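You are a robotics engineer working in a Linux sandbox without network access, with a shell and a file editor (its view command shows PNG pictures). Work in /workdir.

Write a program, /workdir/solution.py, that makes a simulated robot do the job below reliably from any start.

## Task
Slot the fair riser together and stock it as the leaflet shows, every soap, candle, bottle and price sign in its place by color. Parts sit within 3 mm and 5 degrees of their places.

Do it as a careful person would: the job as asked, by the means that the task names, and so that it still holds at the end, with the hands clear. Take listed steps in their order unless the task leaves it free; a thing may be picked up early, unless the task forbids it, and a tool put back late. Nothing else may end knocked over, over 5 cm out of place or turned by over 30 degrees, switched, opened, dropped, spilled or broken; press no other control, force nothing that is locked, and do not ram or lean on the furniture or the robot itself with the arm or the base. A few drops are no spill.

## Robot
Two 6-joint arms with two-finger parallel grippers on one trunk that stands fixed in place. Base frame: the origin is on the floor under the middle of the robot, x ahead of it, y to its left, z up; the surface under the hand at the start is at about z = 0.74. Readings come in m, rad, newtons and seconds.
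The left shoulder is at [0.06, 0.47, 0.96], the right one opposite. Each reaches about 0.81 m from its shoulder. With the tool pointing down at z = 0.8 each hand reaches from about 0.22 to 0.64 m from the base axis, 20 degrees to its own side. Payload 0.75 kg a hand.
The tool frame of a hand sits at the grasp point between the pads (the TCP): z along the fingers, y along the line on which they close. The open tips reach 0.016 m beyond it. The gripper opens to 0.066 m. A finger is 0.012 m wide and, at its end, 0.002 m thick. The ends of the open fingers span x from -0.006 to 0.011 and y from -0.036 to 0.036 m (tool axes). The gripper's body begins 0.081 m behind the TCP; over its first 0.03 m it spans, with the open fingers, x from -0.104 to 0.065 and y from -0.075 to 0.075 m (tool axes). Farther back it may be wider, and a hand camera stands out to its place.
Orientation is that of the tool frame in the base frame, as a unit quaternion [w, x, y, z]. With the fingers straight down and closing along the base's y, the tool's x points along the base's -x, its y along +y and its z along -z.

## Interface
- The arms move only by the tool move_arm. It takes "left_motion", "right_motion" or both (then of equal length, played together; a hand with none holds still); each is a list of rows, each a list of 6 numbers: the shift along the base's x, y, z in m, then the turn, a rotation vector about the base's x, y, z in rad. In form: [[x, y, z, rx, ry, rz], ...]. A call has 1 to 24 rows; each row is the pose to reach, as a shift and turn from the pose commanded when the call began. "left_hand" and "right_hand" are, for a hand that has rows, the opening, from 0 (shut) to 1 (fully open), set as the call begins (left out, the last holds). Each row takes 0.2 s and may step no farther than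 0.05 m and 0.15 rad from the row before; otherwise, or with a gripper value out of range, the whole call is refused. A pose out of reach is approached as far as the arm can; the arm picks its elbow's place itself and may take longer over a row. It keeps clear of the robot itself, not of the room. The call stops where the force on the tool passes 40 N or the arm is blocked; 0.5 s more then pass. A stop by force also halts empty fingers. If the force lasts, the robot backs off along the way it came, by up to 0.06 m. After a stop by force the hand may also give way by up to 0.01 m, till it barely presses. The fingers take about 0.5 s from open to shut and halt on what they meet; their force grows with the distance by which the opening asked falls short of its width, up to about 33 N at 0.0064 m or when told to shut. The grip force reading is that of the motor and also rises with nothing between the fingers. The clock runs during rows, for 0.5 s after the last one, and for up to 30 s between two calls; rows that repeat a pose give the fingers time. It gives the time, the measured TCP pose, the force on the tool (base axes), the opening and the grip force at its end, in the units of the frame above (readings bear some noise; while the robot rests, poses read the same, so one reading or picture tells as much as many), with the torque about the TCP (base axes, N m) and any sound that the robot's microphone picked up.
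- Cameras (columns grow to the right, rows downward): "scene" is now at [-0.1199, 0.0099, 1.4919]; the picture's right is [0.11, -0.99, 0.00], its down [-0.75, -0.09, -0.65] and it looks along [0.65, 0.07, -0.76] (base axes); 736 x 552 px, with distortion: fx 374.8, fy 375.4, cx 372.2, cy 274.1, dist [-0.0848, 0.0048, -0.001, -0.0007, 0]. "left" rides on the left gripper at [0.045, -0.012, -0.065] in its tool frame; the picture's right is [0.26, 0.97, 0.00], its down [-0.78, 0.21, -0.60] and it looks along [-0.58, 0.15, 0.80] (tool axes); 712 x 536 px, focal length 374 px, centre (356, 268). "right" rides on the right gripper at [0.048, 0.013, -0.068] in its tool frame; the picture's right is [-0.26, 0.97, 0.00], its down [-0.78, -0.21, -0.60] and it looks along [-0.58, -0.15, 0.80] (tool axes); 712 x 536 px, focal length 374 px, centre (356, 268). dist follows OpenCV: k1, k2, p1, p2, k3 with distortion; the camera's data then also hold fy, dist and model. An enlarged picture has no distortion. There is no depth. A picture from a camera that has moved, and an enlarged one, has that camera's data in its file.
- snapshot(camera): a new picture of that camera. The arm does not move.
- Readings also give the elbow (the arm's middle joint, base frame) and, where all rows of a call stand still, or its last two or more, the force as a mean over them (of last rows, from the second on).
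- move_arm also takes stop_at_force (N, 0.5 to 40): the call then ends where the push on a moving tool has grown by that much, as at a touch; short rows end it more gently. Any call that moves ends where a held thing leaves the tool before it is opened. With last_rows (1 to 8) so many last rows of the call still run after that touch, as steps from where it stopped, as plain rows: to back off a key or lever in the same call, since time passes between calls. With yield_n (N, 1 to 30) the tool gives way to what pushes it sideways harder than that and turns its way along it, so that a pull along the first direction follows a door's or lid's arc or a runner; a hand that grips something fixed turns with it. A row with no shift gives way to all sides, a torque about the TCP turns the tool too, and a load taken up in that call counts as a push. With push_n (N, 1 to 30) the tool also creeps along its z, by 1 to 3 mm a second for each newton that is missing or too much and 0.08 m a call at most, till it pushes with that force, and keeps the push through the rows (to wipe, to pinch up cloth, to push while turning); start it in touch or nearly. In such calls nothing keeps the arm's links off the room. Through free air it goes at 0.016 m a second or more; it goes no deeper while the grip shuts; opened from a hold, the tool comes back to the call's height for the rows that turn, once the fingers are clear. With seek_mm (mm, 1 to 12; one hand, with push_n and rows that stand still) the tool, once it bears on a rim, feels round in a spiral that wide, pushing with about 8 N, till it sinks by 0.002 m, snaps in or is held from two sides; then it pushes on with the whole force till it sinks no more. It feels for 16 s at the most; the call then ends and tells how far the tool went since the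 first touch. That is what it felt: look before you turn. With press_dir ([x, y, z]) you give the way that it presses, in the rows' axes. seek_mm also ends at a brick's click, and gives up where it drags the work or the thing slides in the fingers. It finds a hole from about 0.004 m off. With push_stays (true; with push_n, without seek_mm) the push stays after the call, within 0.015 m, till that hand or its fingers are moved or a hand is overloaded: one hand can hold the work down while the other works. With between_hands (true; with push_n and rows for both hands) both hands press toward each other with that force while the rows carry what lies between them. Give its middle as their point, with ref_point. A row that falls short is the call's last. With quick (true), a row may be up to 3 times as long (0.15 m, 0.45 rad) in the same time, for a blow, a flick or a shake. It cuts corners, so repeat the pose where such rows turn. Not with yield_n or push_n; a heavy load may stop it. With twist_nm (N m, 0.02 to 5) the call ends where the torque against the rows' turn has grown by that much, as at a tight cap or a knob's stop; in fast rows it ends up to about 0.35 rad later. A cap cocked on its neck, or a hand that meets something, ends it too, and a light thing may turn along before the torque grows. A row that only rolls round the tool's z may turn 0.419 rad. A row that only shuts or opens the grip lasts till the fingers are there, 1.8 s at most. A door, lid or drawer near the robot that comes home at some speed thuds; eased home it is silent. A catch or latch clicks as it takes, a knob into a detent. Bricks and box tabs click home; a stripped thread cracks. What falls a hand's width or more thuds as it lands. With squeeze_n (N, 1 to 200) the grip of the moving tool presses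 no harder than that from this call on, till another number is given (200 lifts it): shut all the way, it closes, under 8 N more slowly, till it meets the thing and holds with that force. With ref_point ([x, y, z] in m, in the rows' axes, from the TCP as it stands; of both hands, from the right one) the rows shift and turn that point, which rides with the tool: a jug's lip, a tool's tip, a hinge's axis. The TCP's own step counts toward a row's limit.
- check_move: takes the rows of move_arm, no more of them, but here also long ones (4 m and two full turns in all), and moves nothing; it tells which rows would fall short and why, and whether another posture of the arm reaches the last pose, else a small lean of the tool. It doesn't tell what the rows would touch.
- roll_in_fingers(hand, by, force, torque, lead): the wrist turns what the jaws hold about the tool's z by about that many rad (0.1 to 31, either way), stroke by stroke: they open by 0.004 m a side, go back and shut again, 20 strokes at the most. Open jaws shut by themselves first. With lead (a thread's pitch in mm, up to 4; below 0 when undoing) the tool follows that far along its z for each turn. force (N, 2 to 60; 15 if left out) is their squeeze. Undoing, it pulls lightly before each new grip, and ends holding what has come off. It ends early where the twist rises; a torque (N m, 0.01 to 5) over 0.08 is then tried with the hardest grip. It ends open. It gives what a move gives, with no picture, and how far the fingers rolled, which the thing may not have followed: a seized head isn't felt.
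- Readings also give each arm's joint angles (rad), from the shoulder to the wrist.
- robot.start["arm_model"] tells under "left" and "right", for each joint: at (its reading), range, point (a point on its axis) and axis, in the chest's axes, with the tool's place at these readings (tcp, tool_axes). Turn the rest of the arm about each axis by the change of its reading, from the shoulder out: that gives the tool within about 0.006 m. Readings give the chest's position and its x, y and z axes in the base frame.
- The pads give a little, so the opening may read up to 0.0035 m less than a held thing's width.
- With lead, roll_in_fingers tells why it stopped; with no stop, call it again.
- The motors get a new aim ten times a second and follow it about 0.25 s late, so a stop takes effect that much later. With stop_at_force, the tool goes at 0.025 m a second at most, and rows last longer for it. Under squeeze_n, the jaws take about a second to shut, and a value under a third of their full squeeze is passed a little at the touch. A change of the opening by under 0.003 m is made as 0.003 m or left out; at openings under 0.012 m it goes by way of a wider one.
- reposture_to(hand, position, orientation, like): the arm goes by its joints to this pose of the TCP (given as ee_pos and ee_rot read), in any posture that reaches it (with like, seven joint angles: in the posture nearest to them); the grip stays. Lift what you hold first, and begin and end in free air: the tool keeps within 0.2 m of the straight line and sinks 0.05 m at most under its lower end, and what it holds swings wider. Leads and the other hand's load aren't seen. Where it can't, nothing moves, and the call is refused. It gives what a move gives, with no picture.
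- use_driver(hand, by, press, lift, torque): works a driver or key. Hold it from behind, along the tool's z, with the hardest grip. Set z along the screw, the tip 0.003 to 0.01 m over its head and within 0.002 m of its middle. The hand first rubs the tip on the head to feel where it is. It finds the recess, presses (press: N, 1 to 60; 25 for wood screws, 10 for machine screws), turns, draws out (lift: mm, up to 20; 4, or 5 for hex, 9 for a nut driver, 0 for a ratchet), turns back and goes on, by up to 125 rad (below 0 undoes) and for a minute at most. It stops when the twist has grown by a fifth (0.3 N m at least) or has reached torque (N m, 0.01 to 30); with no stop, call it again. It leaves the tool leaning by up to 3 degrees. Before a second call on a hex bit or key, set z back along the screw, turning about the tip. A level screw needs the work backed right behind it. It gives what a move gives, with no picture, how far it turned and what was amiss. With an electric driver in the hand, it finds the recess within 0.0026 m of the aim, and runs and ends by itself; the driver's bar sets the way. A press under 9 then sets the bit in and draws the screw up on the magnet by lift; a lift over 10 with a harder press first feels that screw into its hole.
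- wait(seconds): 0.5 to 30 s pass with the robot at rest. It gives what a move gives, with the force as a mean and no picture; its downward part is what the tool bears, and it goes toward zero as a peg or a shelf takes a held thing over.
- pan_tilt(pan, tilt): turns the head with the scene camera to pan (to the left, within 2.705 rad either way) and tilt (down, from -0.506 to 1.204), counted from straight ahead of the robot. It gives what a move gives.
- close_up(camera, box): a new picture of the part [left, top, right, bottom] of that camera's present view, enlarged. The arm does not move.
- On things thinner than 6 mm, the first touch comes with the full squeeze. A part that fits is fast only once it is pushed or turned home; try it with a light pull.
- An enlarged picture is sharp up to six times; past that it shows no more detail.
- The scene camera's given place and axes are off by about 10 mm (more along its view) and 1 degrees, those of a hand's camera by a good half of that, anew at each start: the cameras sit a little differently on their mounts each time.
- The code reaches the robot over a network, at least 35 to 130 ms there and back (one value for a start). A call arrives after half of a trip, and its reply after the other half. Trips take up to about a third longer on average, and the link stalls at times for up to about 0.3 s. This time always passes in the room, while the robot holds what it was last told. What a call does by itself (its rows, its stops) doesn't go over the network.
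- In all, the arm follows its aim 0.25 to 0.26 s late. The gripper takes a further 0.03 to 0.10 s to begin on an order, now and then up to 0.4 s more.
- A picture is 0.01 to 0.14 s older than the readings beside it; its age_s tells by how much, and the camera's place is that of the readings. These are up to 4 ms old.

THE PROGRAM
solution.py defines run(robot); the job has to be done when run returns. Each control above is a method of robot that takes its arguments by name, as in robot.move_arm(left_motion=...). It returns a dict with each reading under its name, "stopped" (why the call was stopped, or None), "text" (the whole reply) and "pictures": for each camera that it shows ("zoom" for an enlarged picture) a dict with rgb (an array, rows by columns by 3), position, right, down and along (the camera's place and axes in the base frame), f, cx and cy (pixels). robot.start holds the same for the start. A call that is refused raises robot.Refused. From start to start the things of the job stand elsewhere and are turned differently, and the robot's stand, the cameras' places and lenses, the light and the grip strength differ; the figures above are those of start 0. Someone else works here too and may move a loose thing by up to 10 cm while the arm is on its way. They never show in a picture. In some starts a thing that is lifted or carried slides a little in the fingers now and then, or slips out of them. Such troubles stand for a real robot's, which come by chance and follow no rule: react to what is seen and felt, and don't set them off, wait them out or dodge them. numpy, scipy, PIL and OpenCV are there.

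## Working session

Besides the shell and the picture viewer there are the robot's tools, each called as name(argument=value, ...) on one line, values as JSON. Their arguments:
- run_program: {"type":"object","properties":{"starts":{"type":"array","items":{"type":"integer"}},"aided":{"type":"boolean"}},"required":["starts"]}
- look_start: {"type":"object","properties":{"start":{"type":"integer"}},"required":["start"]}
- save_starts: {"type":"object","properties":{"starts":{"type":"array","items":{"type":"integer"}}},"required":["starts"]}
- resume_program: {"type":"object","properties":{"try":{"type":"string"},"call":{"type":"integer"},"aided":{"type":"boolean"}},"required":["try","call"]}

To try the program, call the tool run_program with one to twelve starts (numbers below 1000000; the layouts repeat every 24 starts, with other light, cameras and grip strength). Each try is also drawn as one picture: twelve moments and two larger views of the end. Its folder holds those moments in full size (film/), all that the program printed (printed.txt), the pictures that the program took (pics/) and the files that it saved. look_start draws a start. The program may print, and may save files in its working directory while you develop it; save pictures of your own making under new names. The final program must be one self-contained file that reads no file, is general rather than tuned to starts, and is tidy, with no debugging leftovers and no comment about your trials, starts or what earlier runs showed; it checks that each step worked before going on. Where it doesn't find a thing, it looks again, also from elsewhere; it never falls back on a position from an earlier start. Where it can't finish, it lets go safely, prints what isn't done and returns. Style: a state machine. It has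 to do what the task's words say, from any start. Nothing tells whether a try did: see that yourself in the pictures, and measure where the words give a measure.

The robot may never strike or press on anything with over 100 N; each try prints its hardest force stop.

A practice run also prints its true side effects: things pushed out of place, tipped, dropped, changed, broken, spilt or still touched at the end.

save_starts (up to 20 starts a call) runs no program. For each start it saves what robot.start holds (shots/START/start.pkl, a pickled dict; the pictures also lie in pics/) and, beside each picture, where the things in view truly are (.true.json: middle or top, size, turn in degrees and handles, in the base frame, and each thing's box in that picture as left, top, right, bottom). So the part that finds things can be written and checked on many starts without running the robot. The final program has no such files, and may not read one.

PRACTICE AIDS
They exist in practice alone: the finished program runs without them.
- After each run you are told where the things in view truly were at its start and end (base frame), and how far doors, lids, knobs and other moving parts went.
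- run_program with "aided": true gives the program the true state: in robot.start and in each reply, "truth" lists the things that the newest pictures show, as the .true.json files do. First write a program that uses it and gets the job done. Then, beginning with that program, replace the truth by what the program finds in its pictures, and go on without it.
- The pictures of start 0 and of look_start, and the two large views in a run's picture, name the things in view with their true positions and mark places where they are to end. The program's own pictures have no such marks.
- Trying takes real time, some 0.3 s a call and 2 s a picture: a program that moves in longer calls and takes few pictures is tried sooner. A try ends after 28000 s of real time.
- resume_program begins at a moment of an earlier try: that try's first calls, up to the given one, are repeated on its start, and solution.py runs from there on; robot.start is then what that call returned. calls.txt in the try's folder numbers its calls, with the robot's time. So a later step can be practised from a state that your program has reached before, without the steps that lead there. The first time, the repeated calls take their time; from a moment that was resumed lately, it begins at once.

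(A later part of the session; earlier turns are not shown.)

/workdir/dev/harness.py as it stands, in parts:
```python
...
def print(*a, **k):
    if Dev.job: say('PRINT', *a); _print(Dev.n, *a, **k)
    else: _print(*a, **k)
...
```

View /workdir/runs/019_start0/film.png

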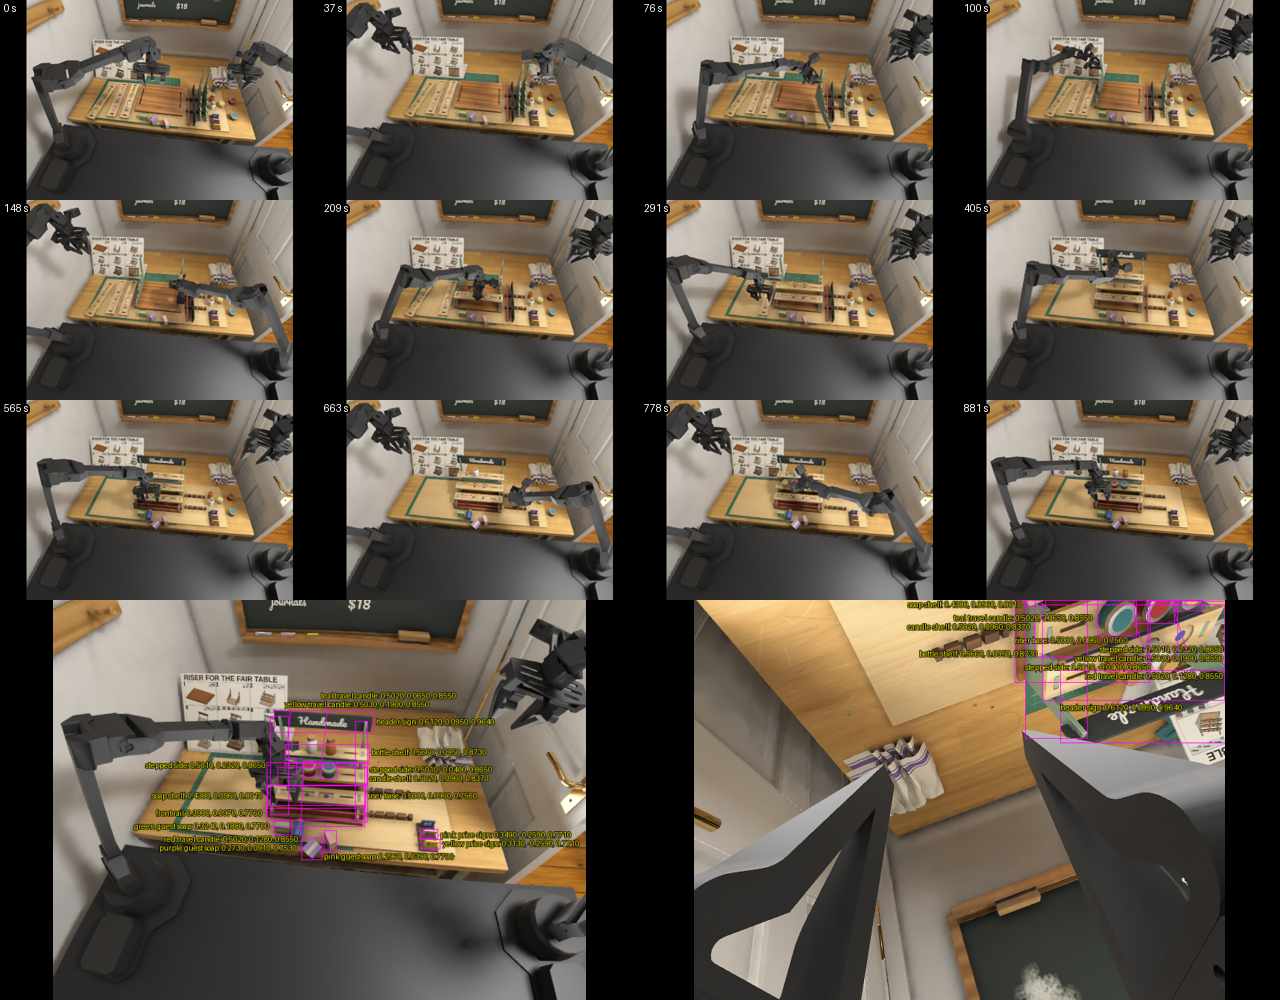

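```bash
cd /workdir/runs; grep -v "move\|settle\|nudge\|observe\|letters\|to seat" 019_start0/log.txt | cut -c1-170 | grep -v "ALIGN\|CHOOSE\|GRASP\|ROUTE\|BRING\|REVIEW" | head -150
```

```text
[   0     0] SURVEY    cpu 1
[   7     4]   seek ba 0.67 lesi 0.66 risi 0.53 sosh 0.87 cash 0.79 bosh 0.82 he 0.35 ra 0.44 blbo 0.52 whbo 0.52 orbo 0.28 yeca 0.55 reca 0.46 teca 0.58 piso 0.62 grso 0
[   7     4] CALIBRATE    cpu 8
[  13    19]   seek orbo 0.38
[  22    32] PLAN left side   cpu 13
[  22    32]   pick right cost 10.8 at [ 45.   0. 100.] z [ 0.5   0.   -0.87] y [ 0. -1.  0.] 0.1s
[  22    32] APPROACH left side right at [ 45.   0. 100.] z [ 0.5   0.   -0.87] y [ 0. -1.  0.] cpu 13
[  30    48] HAND_OVER left side right  cpu 14
[  31    51] APPROACH left side left at [111.   0. 150.] z [ 0.   -0.87 -0.5 ] y [1. 0. 0.] cpu 14
[  59    98] INSERT left side left  cpu 15
[  63   100] RELEASE left side left  cpu 16
[  71   109] PLAN right side left  cpu 16
[  71   109]   pick right cost 1.5 at [45.  0. 80.] z [ 0.71  0.   -0.71] y [ 0. -1.  0.] 0.0s
[  71   109] APPROACH right side right at [45.  0. 80.] z [ 0.71  0.   -0.71] y [ 0. -1.  0.] cpu 17
[  93   142] INSERT right side right  cpu 17
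[ 107   152] INSERT right side right  cpu 18
[ 126   172] INSERT right side right  cpu 19
[ 130   174] RELEASE right side right  cpu 19
[ 139   187] PLAN soap shelf right  cpu 20
[ 139   187]   pick left cost 3.4 at [ 0.  0. 10.] z [ 0.  0. -1.] y [0. 1. 0.] 0.0s
[ 139   187] APPROACH soap shelf left at [ 0.  0. 10.] z [ 0.  0. -1.] y [0. 1. 0.] cpu 20
[ 170   233] INSERT soap shelf left  cpu 21
[ 174   235] RELEASE soap shelf left  cpu 22
[ 182   244] PLAN candle shelf left  cpu 22
[ 182   244]   pick left cost 4.5 at [-30.   0.  10.] z [ 0.  0. -1.] y [0. 1. 0.] 0.0s
[ 182   244] APPROACH candle shelf left at [-30.   0.  10.] z [ 0.  0. -1.] y [0. 1. 0.] cpu 23
[ 204   274] INSERT candle shelf left  cpu 24
[ 208   277] RELEASE candle shelf left  cpu 24
[ 216   285] PLAN bottle shelf left  cpu 25
[ 216   285]   pick left cost 16.0 at [-85.   0.  10.] z [ 0.  0. -1.] y [0. 1. 0.] 0.3s
[ 216   285] APPROACH bottle shelf left at [-85.   0.  10.] z [ 0.  0. -1.] y [0. 1. 0.] cpu 25
[ 223   296] SET_DOWN bottle shelf left  cpu 26
[ 228   305] PLAN bottle shelf left  cpu 26
[ 228   305]   pick left cost 7.6 at [-45.   0.  10.] z [ 0.26  0.   -0.97] y [0. 1. 0.] 0.2s
[ 228   305] APPROACH bottle shelf left at [-45.   0.  10.] z [ 0.26  0.   -0.97] y [0. 1. 0.] cpu 26
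[ 243   327] INSERT bottle shelf left  cpu 27
[ 247   330] RELEASE bottle shelf left  cpu 27
[ 255   340] PLAN header left  cpu 28
[ 255   340]   pick right cost 7.9 at [ 0.  0. 49.] z [ 0.5   0.   -0.87] y [ 0. -1.  0.] 0.1s
[ 255   340] APPROACH header right at [ 0.  0. 49.] z [ 0.5   0.   -0.87] y [ 0. -1.  0.] cpu 28
[ 263   355] HAND_OVER header right  cpu 28
[ 264   358] APPROACH header left at [40.  0. 28.] z [-0. -1.  0.] y [0. 0. 1.] cpu 28
[ 296   417] INSERT header left  cpu 29
[ 302   422] RELEASE header left  cpu 30
[ 310   433] PLAN rail left  cpu 31
[ 310   433]   pick right cost 6.9 at [-70.   0.  27.] z [ 0.26 -0.   -0.97] y [-0. -1.  0.] 0.2s
[ 310   433] APPROACH rail right at [-70.   0.  27.] z [ 0.26 -0.   -0.97] y [-0. -1.  0.] cpu 31
[ 334   473] INSERT rail right  cpu 32
[ 352   490] INSERT rail right  cpu 33
[ 356   493] RELEASE rail right  cpu 33
[ 364   501] PLAN blue bottle right  cpu 34
[ 364   501]   pick right cost 4.5 at [ 0.  0. 33.] z [ 0.    0.26 -0.97] y [-1.  0.  0.] 0.2s
[ 364   501] APPROACH blue bottle right at [ 0.  0. 33.] z [ 0.    0.26 -0.97] y [-1.  0.  0.] cpu 34
[ 367   508] PLAN blue bottle right  cpu 34
[ 367   508]   pick right cost 4.3 at [-0.  0. 33.] z [ 0.13  0.48 -0.87] y [-0.97  0.26  0.  ] 0.2s
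[ 367   508] APPROACH blue bottle right at [-0.  0. 33.] z [ 0.13  0.48 -0.87] y [-0.97  0.26  0.  ] cpu 35
[ 374   517] SET_DOWN blue bottle right  cpu 35
[ 379   528] PLAN blue bottle right  cpu 35
[ 379   528]   pick left cost 0.6 at [ 0.  0. 33.] z [ 0.25  0.43 -0.87] y [-0.87  0.5   0.  ] 0.1s
[ 380   531] APPROACH blue bottle left at [ 0.  0. 33.] z [ 0.25  0.43 -0.87] y [-0.87  0.5   0.  ] cpu 35
[ 387   545] PRINT grasp: the blue bottle has slipped from the fingers
[ 387   545] RECOVER blue bottle left  cpu 35
[ 391   550]   seek blbo 0.00 GONE
[ 391   550] LOCATE blue bottle left  cpu 36
[ 394   556]   seek blbo 0.00 GONE
[ 396   558]   seek blbo 0.00 GONE
[ 400   565]   seek blbo 0.27 LY
[ 400   565] PLAN blue bottle left  cpu 37
[ 400   565] PRINT plan: no way to pick up the blue bottle
[ 400   565] RECOVER blue bottle left  cpu 37
[ 404   569]   seek blbo 0.44 LY grso 0.55 MOVED 8 puso 0.63 LY MOVED 47
[ 404   569] PLAN white bottle left  cpu 37
[ 404   569]   pick right cost 4.0 at [ 0.  0. 33.] z [ 0.  0. -1.] y [ 0.97 -0.26  0.  ] 0.3s
[ 404   569] APPROACH white bottle right at [ 0.  0. 33.] z [ 0.  0. -1.] y [ 0.97 -0.26  0.  ] cpu 38
[ 407   576] PRINT approach: the white bottle is not where it was
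[ 407   576] RECOVER white bottle right  cpu 38
[ 411   581]   seek whbo 0.57 MOVED 74
[ 411   581] LOCATE white bottle right  cpu 39
[ 414   587]   seek whbo 0.63
[ 414   587] PLAN white bottle right  cpu 39
[ 414   587]   pick right cost 4.2 at [ 0.  0. 33.] z [-0.   -0.5  -0.87] y [-1.  0.  0.] 0.2s
[ 414   587] APPROACH white bottle right at [ 0.  0. 33.] z [-0.   -0.5  -0.87] y [-1.  0.  0.] cpu 39
[ 422   601] SET_DOWN white bottle right  cpu 40
[ 428   615] PLAN white bottle right  cpu 40
[ 428   615]   pick left cost 0.6 at [ 0.  0. 33.] z [ 0.43  0.25 -0.87] y [-0.5   0.87  0.  ] 0.1s
[ 429   618] APPROACH white bottle left at [ 0.  0. 33.] z [ 0.43  0.25 -0.87] y [-0.5   0.87  0.  ] cpu 40
[ 451   649] INSERT white bottle left  cpu 41
[ 454   650] RELEASE white bottle left  cpu 41
[ 462   658] PLAN orange bottle left  cpu 42
[ 462   658]   pick right cost 1.9 at [ 0. -0. 33.] z [ 0.84 -0.22 -0.5 ] y [0.26 0.97 0.  ] 0.1s
[ 462   658] APPROACH orange bottle right at [ 0. -0. 33.] z [ 0.84 -0.22 -0.5 ] y [0.26 0.97 0.  ] cpu 42
[ 480   683] INSERT orange bottle right  cpu 43
[ 483   684] RELEASE orange bottle right  cpu 43
[ 491   693] PLAN yellow candle right  cpu 44
[ 491   693]   pick right cost 4.1 at [-0.  0. 24.] z [-0.  0. -1.] y [0.71 0.71 0.  ] 0.3s
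[ 491   693] APPROACH yellow candle right at [-0.  0. 24.] z [-0.  0. -1.] y [0.71 0.71 0.  ] cpu 44
[ 498   705] SET_DOWN yellow candle right  cpu 45
[ 503   717] PLAN yellow candle right  cpu 45
[ 503   717]   pick left cost 0.5 at [ 0. -0. 24.] z [-0.18  0.18 -0.97] y [-0.71 -0.71  0.  ] 0.1s
[ 504   721] APPROACH yellow candle left at [ 0. -0. 24.] z [-0.18  0.18 -0.97] y [-0.71 -0.71  0.  ] cpu 45
[ 518   741] INSERT yellow candle left  cpu 46
[ 521   743] RELEASE yellow candle left  cpu 46
[ 529   750] PLAN red candle left  cpu 47
[ 529   750]   pick right cost 4.9 at [ 0.  0. 24.] z [ 0.84 -0.22 -0.5 ] y [0.26 0.97 0.  ] 0.1s
[ 529   750] APPROACH red candle right at [ 0.  0. 24.] z [ 0.84 -0.22 -0.5 ] y [0.26 0.97 0.  ] cpu 47
[ 548   780] INSERT red candle right  cpu 48
[ 551   782] RELEASE red candle right  cpu 48
[ 559   792] PLAN teal candle right  cpu 49
[ 559   792]   pick right cost 1.5 at [ 0. -0. 24.] z [-0.35 -0.61 -0.71] y [ 0.87 -0.5   0.  ] 0.1s
[ 559   792] APPROACH teal candle right at [ 0. -0. 24.] z [-0.35 -0.61 -0.71] y [ 0.87 -0.5   0.  ] cpu 49
[ 582   827] INSERT teal candle right  cpu 50
[ 585   828] RELEASE teal candle right  cpu 51
[ 593   836] LOCATE blue bottle right  cpu 52
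[ 596   842]   seek blbo 0.45 LY
[ 596   842] PLAN blue bottle right  cpu 52
[ 596   842] PRINT plan: no way to pick up the blue bottle
[ 596   842] RECOVER blue bottle right  cpu 52
[ 600   846] LOCATE blue bottle right  cpu 53
[ 602   850]   seek blbo 0.44 LY
[ 602   850] PLAN blue bottle right  cpu 53
[ 602   850] PRINT plan: no way to pick up the blue bottle
[ 602   850] RECOVER blue bottle right  cpu 53
[ 606   854] LOCATE blue bottle right  cpu 54
[ 608   858]   seek blbo 0.56 LY
[ 608   858] PLAN blue bottle right  cpu 54
[ 608   858] PRINT plan: no way to pick up the blue bottle
[ 608   858] RECOVER blue bottle right  cpu 55
[ 612   861] LOCATE blue bottle right  cpu 55
[ 614   865]   seek blbo 0.47 LY
[ 614   865] PLAN blue bottle right  cpu 56
[ 614   865] PRINT plan: no way to pick up the blue bottle
[ 614   865] RECOVER blue bottle right  cpu 56
[ 618   869] LOCATE blue bottle right  cpu 56
[ 620   873]   seek blbo 0.42 LY
[ 620   873] PLAN blue bottle right  cpu 57
[ 620   873] PRINT plan: no way to pick up the blue bottle
[ 620   873] RECOVER blue bottle right  cpu 57
[ 624   877] LOCATE blue bottle right  cpu 58
[ 626   880]   seek blbo 0.52 LY
[ 626   880] PLAN blue bottle right  cpu 58
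[ 626   880] PRINT plan: no way to pick up the blue bottle
[ 626   880] END cpu 58
```

View /workdir/runs/019_start3/film.png

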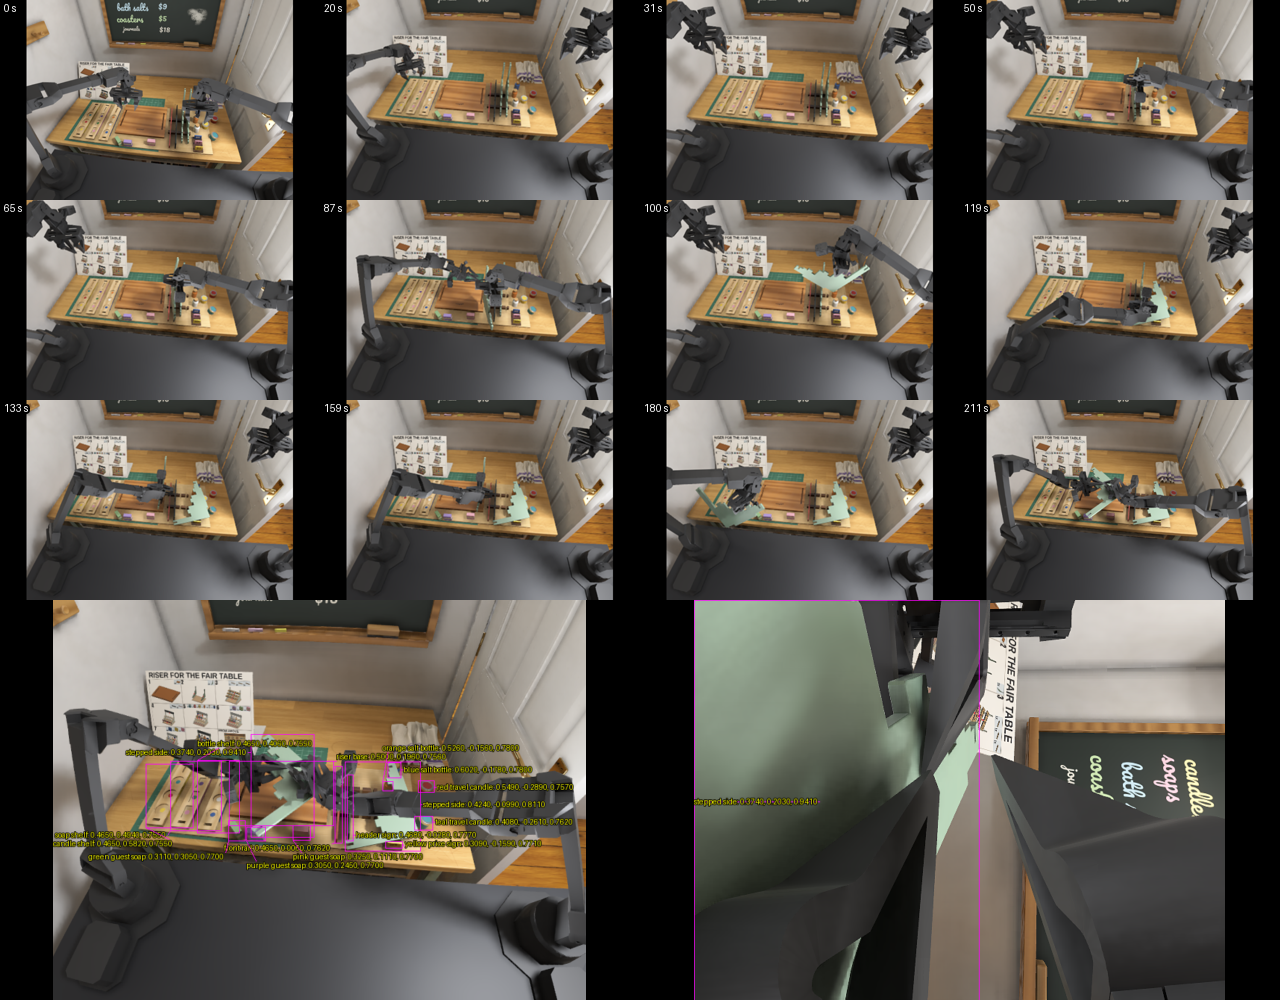

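```bash
cd /workdir/runs; cut -c1-200 019_start3/log.txt | sed -n 1,175p
```

```text
[   0     0] SURVEY    cpu 1
[   7     4]    letters base [0.24] 
[   7     4]    letters blue sign [-0.38] FLIP
[   7     4]    letters yellow sign [-0.33] FLIP
[   7     4]    letters pink sign [-0.3] FLIP
[   7     4]   seek ba 0.71 lesi 0.60 risi 0.56 sosh 0.84 cash 0.76 bosh 0.78 he 0.43 ra 0.55 blbo 0.33 whbo 0.64 orbo 0.49 yeca 0.49 reca 0.51 teca 0.54 piso 0.54 grso 0.70 puso 0.64 blsi 0.42 yesi 0
[   7     4] CALIBRATE    cpu 8
[   8     4]   observe 0.7s l:0.45/421 left(-28.6 17.0 4.4 |1.4 2.4 1.6) base(-1.7 0.6 0.1 |-0.1 0.1 0.7)
[   8     4]    letters base [0.05] 
[   9    16]    move l 1 (0.2 0.8 -0.7 |-0.2 -0.0 -0.1) F [0.5, -0.1, 3.9] w 66.0
[  10    16]   observe 0.2s l:0.56/551 left(7.8 -7.8 -7.7 |0.4 -2.0 -0.7) base(-0.2 1.3 1.2 |-0.1 0.3 -0.4)
[  10    16]    letters base [0.25] 
[  10    16]    letters header [-0.57] FLIP
[  11    20]    move l 1 (0.2 -0.0 0.1 |-0.0 -0.1 0.2) F [-9.0, 0.1, -0.6] w 66.0
[  12    20]   observe 0.1s l:0.87/595 left(2.6 1.2 -0.5 |0.3 -0.4 -0.7)
[  13    20]   observe 0.2s r:0.75/200 right(-5.6 4.0 -2.1 |-1.2 1.5 0.4) base(0.1 -0.7 -0.3 |0.1 0.0 0.0)
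[  13    20]    letters base [0.12] 
[  14    23]    move l 1 (-3.6 -0.9 -1.1 |0.0 0.1 0.0) F [2.0, -0.5, -5.6] w 66.0
[  15    26]    move r 1 (1.0 0.5 2.4 |0.0 -0.1 -0.2) F [2.7, 0.7, 5.2] w 66.0
[  16    26]   observe 0.2s r:0.69/681 right(-3.1 9.3 1.0 |-0.3 0.4 0.6) base(0.1 -0.6 -0.1 |0.1 -0.1 0.1)
[  16    26]    letters base [0.16] 
[  17    28]    move r 1 (0.1 -1.4 -0.0 |0.4 0.2 -0.1) F [11.5, 6.5, -1.2] w 66.0
[  18    28]   observe 0.1s r:0.72/190 right(-0.4 -0.2 -0.8 |0.0 -0.1 0.0) base(0.1 -0.1 -0.1 |0.0 0.0 -0.0)
[  18    28] REVIEW    cpu 11
[  19    30]    move r 1 (2.4 2.7 -0.9 |-0.0 -0.1 0.4) F [2.3, 1.3, -3.6] w 66.0
[  22    30]   observe 0.2s S:0.83/1182 base(0.7 -0.2 -0.0 |-0.1 -0.1 -0.1)
[  22    30] CHOOSE    cpu 13
[  22    30] PLAN left side   cpu 13
[  22    30]   pick right cost 10.7 at [ 45.   0. 100.] z [ 0.5   0.   -0.87] y [ 0. -1.  0.] 0.2s
[  22    30] APPROACH left side right at [ 45.   0. 100.] z [ 0.5   0.   -0.87] y [ 0. -1.  0.] cpu 13
[  24    39]    move r 1 (-1.3 -2.4 -3.4 |-0.5 0.2 -0.3) F [-6.6, -7.5, 1.9] w 66.0
[  26    40]   observe 0.2s r:0.72/550 key 0.70/177 left side(-0.4 -0.2 -0.0 |0.0 -0.0 -0.1) right(-0.1 -0.1 0.9 |-0.3 0.5 -0.4)
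[  26    40] GRASP left side right  cpu 13
[  27    42]    move r 3 (-0.5 0.3 0.6 |0.2 0.0 0.2) F [-8.6, -8.9, 2.4] w 21.6
[  28    43]    move r 2 (-0.7 0.2 1.6 |0.2 0.0 -0.1) F [-9.1, -9.3, 2.4] w 21.6
[  30    46]    move r 4 (-0.7 -0.6 -2.7 |-0.3 0.4 0.2) F [0.3, 1.2, -7.7] w 7.4
[  30    46] ROUTE left side right  cpu 13
[  30    46] HAND_OVER left side right  cpu 14
[  31    50]    move r 7 (-1.9 -1.1 -5.2 |-0.3 0.2 0.1) F [-8.1, -11.9, -1.0] w 7.4
[  31    50] APPROACH left side left at [111.   0. 150.] z [ 0.   -0.87 -0.5 ] y [-1.  0.  0.] cpu 14
[  32    55]    move l 1 (1.4 -0.1 -0.3 |0.0 0.1 -0.1) F [-11.2, 6.8, 0.3] w 66.0
[  34    56]   observe 0.9s l:0.28/276 key 0.51/90 left side(11.0 16.5 -6.7 |2.2 0.5 -12.2) left(-1.5 -1.8 2.4 |-0.3 -0.4 -0.1) right(0.1 -0.0 -0.3 |-0.0 0.0 -0.0)
[  34    56] APPROACH left side left at [111.   0. 150.] z [ 0.   -0.87 -0.5 ] y [-1.  0.  0.] cpu 15
[  35    59]    move l 1 (-0.7 0.0 0.5 |-0.1 -0.2 -0.0) F [-18.4, 10.1, -2.2] w 42.1
[  37    60]   observe FAILED
[  37    60] PRINT approach: the left side is not where it was
[  37    60] RECOVER left side left  cpu 16
[  38    66]    move l 1 (1.4 -1.3 2.2 |-0.2 -0.2 -0.0) F [7.3, -2.1, 5.4] w 42.1
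[  38    66] ROUTE left side right  cpu 16
[  38    66] HAND_OVER left side right  cpu 16
[  39    67]    move r 1 (-1.3 -3.1 1.8 |-0.4 -0.2 0.1) F [0.8, 2.4, -7.8] w 7.4
[  39    67] APPROACH left side left at [111.   0. 150.] z [ 0.   -0.87 -0.5 ] y [-1.  0.  0.] cpu 16
[  40    72]    move l 1 (1.6 0.8 0.3 |0.1 -0.1 -0.2) F [-9.2, 6.8, 0.4] w 42.1
[  42    73]   observe FAILED
[  42    73] PRINT approach: the left side is not where it was
[  42    73] RECOVER left side left  cpu 17
[  43    79]    move l 1 (2.1 -0.4 -1.7 |-0.2 0.1 0.2) F [8.0, -2.4, 4.3] w 42.1
[  43    79] ROUTE left side right  cpu 17
[  43    79] HAND_OVER left side right  cpu 17
[  44    81]    move r 1 (2.0 -0.7 0.5 |0.3 -0.3 0.1) F [-8.7, -15.0, -2.8] w 7.4
[  44    81] APPROACH left side left at [111.   0. 150.] z [ 0.   -0.97 -0.26] y [-1.  0.  0.] cpu 17
[  46    87]    move l 1 (0.6 1.2 0.1 |-0.1 -0.2 -0.1) F [0.1, 0.0, 4.1] w 42.1
[  48    88]   observe FAILED
[  48    88] PRINT approach: the left side is not where it was
[  48    88] RECOVER left side left  cpu 18
[  50    96]    move l 1 (-0.4 -1.3 2.7 |-0.3 0.0 0.0) F [1.9, -1.2, -4.8] w 42.1
[  50    96] PUT_AWAY left side right  cpu 18
[  52   104]    move r 5 (1.7 5.1 0.0 |0.3 -0.3 0.1) F [1.7, 0.8, 3.4] w 7.4
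[  53   105]    move r 2 (1.0 2.6 1.9 |0.2 -0.2 -0.4) F [1.3, 1.7, 3.2] w 7.4
[  54   106]    nudge -13.9 (1.6 -1.9 -13.2 |-0.0 -0.0 -0.3) F [2.5, 1.0, 4.7]
[  56   109]    move r 5 (-1.6 -1.7 -0.2 |0.1 0.3 0.1) F [-9.9, -9.7, -1.9] w 15.4
[  56   109] REVIEW left side right  cpu 19
[  57   112]    move r 1 (-1.1 -1.2 1.7 |0.3 -0.1 0.1) F [7.3, 5.1, 8.1] w 15.4
[  60   112]   observe 0.1s S:0.77/1178 base(0.2 -0.1 -0.1 |-0.0 -0.1 -0.1)
[  60   112]    letters yellow sign [-0.11] FLIP
[  60   112]    letters pink sign [0.] 
[  60   112]   seek lesi 0.50 LY MOVED 83 blbo 0.13 whbo 0.21 MOVED 956 orbo 0.20 LY MOVED 230 yeca 0.25 blsi 0.09 MOVED 230 yesi 0.07 MOVED 9 pisi 0.06 LY MOVED 635
[  60   112] CHOOSE left side right  cpu 20
[  60   112] PLAN right side right  cpu 20
[  60   112]   pick left cost 5.0 at [ 1.  0. 70.] z [ 0.87  0.   -0.5 ] y [0. 1. 0.] 0.0s
[  60   112] APPROACH right side left at [ 1.  0. 70.] z [ 0.87  0.   -0.5 ] y [0. 1. 0.] cpu 20
[  61   118]    move l 3 (-4.3 -1.6 -2.3 |0.1 -0.3 -0.4) F [-6.2, 14.3, 5.0] w 42.1
[  63   120]   observe 0.6s l:0.34/409 key 0.63/161 right side(-0.6 1.5 4.9 |-3.0 1.0 3.4) left(-7.0 -1.9 -11.0 |0.7 0.5 -0.9)
[  63   120] PLAN right side left  cpu 21
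[  63   120]   pick left cost 4.7 at [ 1.  0. 70.] z [ 0.87  0.   -0.5 ] y [0. 1. 0.] 0.0s
[  63   120] APPROACH right side left at [ 1.  0. 70.] z [ 0.87  0.   -0.5 ] y [0. 1. 0.] cpu 21
[  64   122]    move l 1 (1.7 0.1 0.2 |-0.1 -0.1 0.3) F [-0.5, 0.9, -4.9] w 22.1
[  66   123]   observe 0.1s l:0.35/359 key 0.62/147 right side(-0.3 -0.1 0.3 |0.0 0.1 -0.1) left(0.3 0.3 -0.1 |-0.0 -0.1 0.1)
[  66   123] GRASP right side left  cpu 21
[  67   124]    move l 3 (2.4 1.1 1.6 |0.1 0.2 0.2) F [-6.9, 16.3, 4.5] w 22.1
[  68   126]    move l 2 (1.6 0.3 0.5 |0.1 0.3 -0.1) F [-8.5, 17.3, 4.9] w 22.1
[  70   128]    move l 4 (1.1 1.8 -4.8 |0.1 0.4 -0.1) F [4.4, -9.1, -8.3] w 7.6
[  70   128] ROUTE right side left  cpu 21
[  70   128] BRING right side left  cpu 21
[  71   131]    move l 3 (-0.0 3.0 -8.4 |0.0 0.6 -0.2) F [7.5, -12.3, -8.9] w 7.6
[  73   131]   observe 0.1s S:0.63/340 key 0.09/47 l:0.56/206 key 0.73/147 right side(-3.7 -0.8 2.4 |0.0 -4.0 0.3) left(-0.5 -0.4 -0.2 |0.0 0.0 -0.1) base(-0.2 0.0 0.0 |-0.0 -0.0 -0.1)
[  73   131]      to seat (-16.1 2.1 30.1 |0.1 -3.4 0.2) misfit 16.24 spread [1.2  0.74 0.6 ]
[  73   131] ALIGN right side left  cpu 21
[  74   133]    move l 3 (0.2 -1.0 9.1 |0.0 -0.7 -0.2) F [-0.2, -2.1, 7.6] w 7.6
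[  74   133]    settle 1.23
[  75   135]    move l 3 (-0.3 0.1 6.2 |-0.4 -0.2 0.1) F [-2.1, 2.9, 8.9] w 7.6
[  75   135]    settle 0.61
[  77   135]   observe 0.1s S:0.62/361 key 0.10/51 l:0.47/227 key 0.63/149 right side(-0.5 0.2 -0.1 |0.4 -0.1 0.6) left(-0.3 -0.0 -0.0 |0.0 0.0 -0.0) base(-0.0 -0.0 -0.0 |-0.0 -0.0 -0.0)
[  77   135]      to seat (-0.5 -0.2 20.1 |-0.1 -0.3 0.7) misfit 1.10 spread [0.98 0.54 0.56]
[  78   137]    move l 3 (1.3 -2.0 6.2 |-0.1 -0.6 0.0) F [-1.2, 1.9, 12.0] w 7.6
[  78   137]    settle 2.11
[  79   138]    move l 3 (1.5 -1.6 6.2 |0.1 -0.8 -0.5) F [-1.5, -0.4, 12.5] w 7.6
[  79   138]    settle 2.47
[  80   140]    move l 3 (1.5 -1.6 5.9 |0.0 -0.8 -0.2) F [-3.7, 2.1, 16.3] w 7.6
[  80   140]    settle 2.44
[  81   142]    move l 3 (1.4 -1.4 5.6 |-0.5 -0.5 0.0) F [-0.6, -1.3, 13.6] w 7.6
[  81   142]    settle 2.12
[  82   143]    move l 3 (1.7 -2.6 5.2 |-0.0 -0.6 -0.3) F [-1.3, -0.4, 17.8] w 7.6
[  82   143]    settle 3.03
[  83   145]    move l 3 (0.3 -0.3 5.0 |-0.5 -0.4 0.0) F [-0.4, -1.3, 16.4] w 7.6
[  83   145]    settle 1.01
[  84   146]    move l 3 (-1.0 0.8 4.7 |-0.2 -0.4 -0.1) F [0.1, -1.7, 16.8] w 7.6
[  84   146]    settle 0.61
[  86   146]   observe 0.1s S:0.61/373 key 0.08/55 l:0.46/228 key 0.63/150 right side(0.1 0.2 -0.1 |0.1 -0.2 -0.1) left(-0.0 -0.1 0.2 |-0.0 -0.0 -0.0) base(0.0 -0.0 -0.0 |-0.0 -0.0 0.0)
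[  86   146]      to seat (-0.5 0.7 18.5 |-0.0 -0.6 -0.2) misfit 0.96 spread [0.93 0.5  0.56]
[  87   148]    move l 3 (0.7 -0.5 2.8 |0.1 -0.2 -0.4) F [-2.0, -1.2, 17.6] w 7.8
[  87   148]    settle 0.96
[  88   150]    move l 3 (0.6 0.1 2.8 |-0.3 -0.6 0.0) F [0.4, -0.9, 17.2] w 7.6
[  88   150]    settle 1.34
[  89   152]    move l 3 (0.4 -1.1 0.9 |0.4 0.0 0.1) F [-4.4, 5.7, 19.3] w 7.6
[  89   152]    settle 0.80
[  90   153]    move l 3 (0.8 -0.2 -1.4 |0.1 0.1 0.1) F [-3.1, 2.8, 18.0] w 7.6
[  90   153]    settle 0.65
[  90   153] INSERT right side left  cpu 22
[  91   154]    nudge -7.3 (2.0 -0.1 -2.7 |-0.1 -0.6 -0.2) F [-2.9, 1.8, 20.5]
[  92   156]    nudge -7.3 (-0.0 0.1 -5.3 |-0.3 0.3 0.3) F [-5.4, 7.0, 22.5]
[  94   156]   observe FAILED
[  94   156] PRINT insert: the right side is not seen in the hand
[  94   156] RECOVER right side left  cpu 23
[  95   158]    move l 3 (-6.5 2.2 -23.1 |0.5 2.4 0.6) F [5.6, -7.1, -8.5] w 7.6
[  95   158] ROUTE right side left  cpu 23
[  95   158] BRING right side left  cpu 23
[  96   159]    move l 1 (-7.8 1.8 -24.3 |0.8 2.3 0.5) F [7.7, -9.9, -10.0] w 7.6
[  98   159]   observe FAILED
[  98   159] PRINT bring: the right side is not seen in the hand
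[  98   159] RECOVER right side left  cpu 24
[  99   161]    move l 3 (-3.4 2.0 -13.6 |0.4 1.5 0.2) F [0.9, -0.4, -9.7] w 7.6
[  99   161] ROUTE right side left  cpu 24
[  99   161] BRING right side left  cpu 24
[ 100   162]    move l 3 (-1.1 1.8 -11.3 |-0.1 1.3 0.2) F [1.0, -1.6, 3.0] w 7.6
[ 102   162]   observe FAILED
[ 102   162] PRINT bring: the right side is not seen in the hand
[ 102   162] RECOVER right side left  cpu 24
[ 103   164]    move l 3 (0.4 -0.1 -8.0 |0.3 0.6 -0.0) F [2.6, -2.9, -8.9] w 7.6
[ 103   164] PUT_AWAY right side left  cpu 24
[ 103   164] PRINT put_away: no room to put the right side down
[ 103   164] RECOVER right side left  cpu 24
[ 104   166]    move l 3 (-1.0 1.2 -9.5 |0.4 0.6 -0.0) F [1.8, -2.6, -8.2] w 7.6
[ 104   166] ROUTE right side left  cpu 24
[ 104   166] BRING right side left  cpu 24
[ 105   167]    move l 1 (-0.2 1.4 -5.7 |0.0 0.8 0.1) F [0.4, -1.5, 4.0] w 7.6
[ 107   167]   observe 0.7s S:0.71/344 key 0.63/31 l:0.00/0 key 0.00/0 right side(-25.0 -2.8 1.2 |0.3 25.9 1.5) base(0.3 -0.0 -0.0 |-0.0 -0.0 0.0)
[ 107   167]      to seat (-38.6 -1.5 31.6 |0.3 26.7 1.5) misfit 45.99 spread [10.1   2.66 14.57]
[ 107   167] ALIGN right side left  cpu 25
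[ 108   171]    move l 3 (0.9 3.3 -0.9 |0.2 0.1 0.4) F [-3.4, 7.3, 5.1] w 7.6
[ 108   171]    settle 4.16
[ 109   173]    move l 3 (-2.6 -0.6 -1.0 |-0.2 0.1 -0.5) F [-3.8, 6.0, 4.7] w 7.6
[ 109   173]    settle 2.71
[ 111   173]   observe FAILED
[ 111   173] PRINT align: the right side is not seen in the hand
[ 111   173] RECOVER right side left  cpu 26
[ 112   175]    move l 3 (-1.1 -0.4 -6.5 |0.5 0.3 -0.1) F [5.3, -9.6, -10.5] w 7.6
[ 112   175] ROUTE right side left  cpu 26
[ 112   175] HAND_OVER right side left  cpu 26
[ 114   186]    move l 7 (-0.7 -4.2 -3.2 |0.4 -0.1 -0.1) F [2.0, 0.2, 2.7] w 7.6
[ 114   186] APPROACH right side right at [ 65.   0. 105.] z [-0.97  0.    0.26] y [0. 1. 0.] cpu 26
[ 115   191]    move r 3 (-3.3 1.1 -2.4 |-0.2 0.0 0.5) F [-8.1, -7.6, 2.1] w 15.4
[ 117   192]   observe 1.0s r:0.27/364 key 0.60/62 right side(35.9 10.9 16.6 |-2.0 -13.8 -39.0) left(0.1 0.1 -0.1 |-0.0 -0.1 0.0) right(0.7 0.4 -1.5 |-0.3 0.0 -0.1) base(-0.5 -0.3 0.1 |0.0 0.0 0.0)
[ 117   192] APPROACH right side right at [ 65.   0. 105.] z [-0.97  0.    0.26] y [0. 1. 0.] cpu 27
[ 120   209]    move r 3 (15.2 -4.5 5.6 |0.8 -0.3 -1.5) F [-4.8, -11.3, 5.8] w 21.6
```

```bash
cd /workdir/dev; cat dv.py ed.py; cd /workdir/runs/019_start3; python - <<'E'
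import cv2,numpy as np
ims=[cv2.imread('o%04d_obs.jpg'%n) for n in (34,37,42,48)]
print([i.shape for i in ims])
cv2.imwrite('/workdir/v/a.png',np.vstack([np.hstack(ims[:2]),np.hstack(ims[2:])]))
E
```

```text
import os
os.environ.setdefault('OPENBLAS_NUM_THREADS','1')
import sys,glob,pickle,json,time
from PIL import Image
__name__='sol'; CFG={}
for f in sorted(glob.glob('/workdir/dev/src/*.py'))+(['/workdir/dev/harness.py']): exec(compile(open(f).read().split('@wrap(Rig')[0],f,'exec'))
sys.modules['sol']=types.ModuleType('sol'); sys.modules['sol'].__dict__.update(globals())
campose=camera_pose
def load(run): return pickle.load(open(f'/workdir/runs/{run}/log.pkl','rb'))
def state(run,n,at='*'): return undump(sorted(glob.glob('/workdir/runs/%s/s%04d_%s.pkl'%(run,n,at)),key=os.path.getmtime)[0])[0]
def fitcase(run,n):
    w,views,loose,a,k=undump('/workdir/runs/%s/f%04d.pkl'%(run,n))
    for v in views: v.rgb=cv2.imdecode(v.rgb,1)
    return w,views,loose,a,k
def overlay(v,things,bodies=None,k=1,gap=3,screens=False):
    im=cv2.resize(v.rgb,None,fx=k,fy=k,interpolation=cv2.INTER_CUBIC)
    for t in things:
        i=visible_edges(v,t,things if bodies is None else bodies,gap)
        for u,kd in zip((v.project(apply(t.pose,t.shape.edges[i,0]))[0]+0.5)*k-0.5,t.shape.edge_kind[i]): cv2.circle(im,(int(round(u[0])),int(round(u[1]))),0 if k<2 else 1,(255,0,255) if kd!=INNER else (0,0,255),-1)
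    for b in v.screens if screens else ():
        for s in b.shape.solids:
            u,z=v.project(apply(b.pose,s.corners))
            if z.min()>0.005: cv2.polylines(im,[cv2.convexHull((u*k).astype(np.int32))],True,(0,255,0),1)
    return im
def mont(ims,cols,name='a',scale=1):
    ims=[np.array(Image.open(i).convert('RGB')) if isinstance(i,str) else i for i in ims]
    ims=[cv2.resize(i,None,fx=scale,fy=scale,interpolation=cv2.INTER_AREA) for i in ims]
    h=max(i.shape[0] for i in ims); w=max(i.shape[1] for i in ims); W=np.zeros((h*((len(ims)+cols-1)//cols),w*cols,3),np.uint8)
    for k,i in enumerate(ims): W[k//cols*h:k//cols*h+i.shape[0],k%cols*w:k%cols*w+i.shape[1]]=i
    Image.fromarray(W).save(f'/workdir/v/{name}.png')
def truth(st):
    th={}
    for t in json.load(open(f'/workdir/shots/{st%24}/pics/000_scene.true.json'))['things']: th.setdefault(t['name'],[]).append(t)
    return th
def dstitch(pics,f=900,size=(1560,640),aim=(0.47,0.13,0.77)):
    eye=np.array(pics[0]['position']); z=unit(np.array(aim)-eye); T=frame(eye,z,np.cross(z,-LEFT))
    K=np.array([[f,0,size[0]/2-.5],[0,f,size[1]/2-.5],[0,0,1]]); out=np.zeros((size[1],size[0],3),np.uint8)
    for p in pics:
        Kp=np.array([[p['f'],0,p['cx']-.5],[0,p['f'],p['cy']-.5],[0,0,1]]); H=Kp@campose(p)[:3,:3].T@T[:3,:3]@np.linalg.inv(K)
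        cv2.warpPerspective(p['rgb'],H,size,out,cv2.INTER_LINEAR|cv2.WARP_INVERSE_MAP,cv2.BORDER_TRANSPARENT)
    return View(dict(rgb=out,f=f,cx=size[0]/2,cy=size[1]/2),T)
SURV=[1,2,5,6,7,9,12,14,17,19,22,23]
def pano(st):
    _,p=load(f'012_start{st}'); return dstitch([p['t%d'%i] for i in range(4)]),p
def sub(f,a,b,cnt=1):
    f=f if '/' in f or f in('harness.py','dry.py','dv.py') else 'src/'+f
    s=open(f).read(); assert s.count(a)>=1,(f,a); open(f,'w').write(s.replace(a,b) if cnt==0 else s.replace(a,b,cnt))
def span(f,a,b,new):
    f=f if '/' in f or f in('harness.py','dry.py','dv.py') else 'src/'+f
    s=open(f).read(); i=s.index(a); j=s.index(b,i) if b else len(s); open(f,'w').write(s[:i]+new+s[j:])
[(536, 712, 3), (536, 712, 3), (536, 712, 3), (536, 712, 3)]
```

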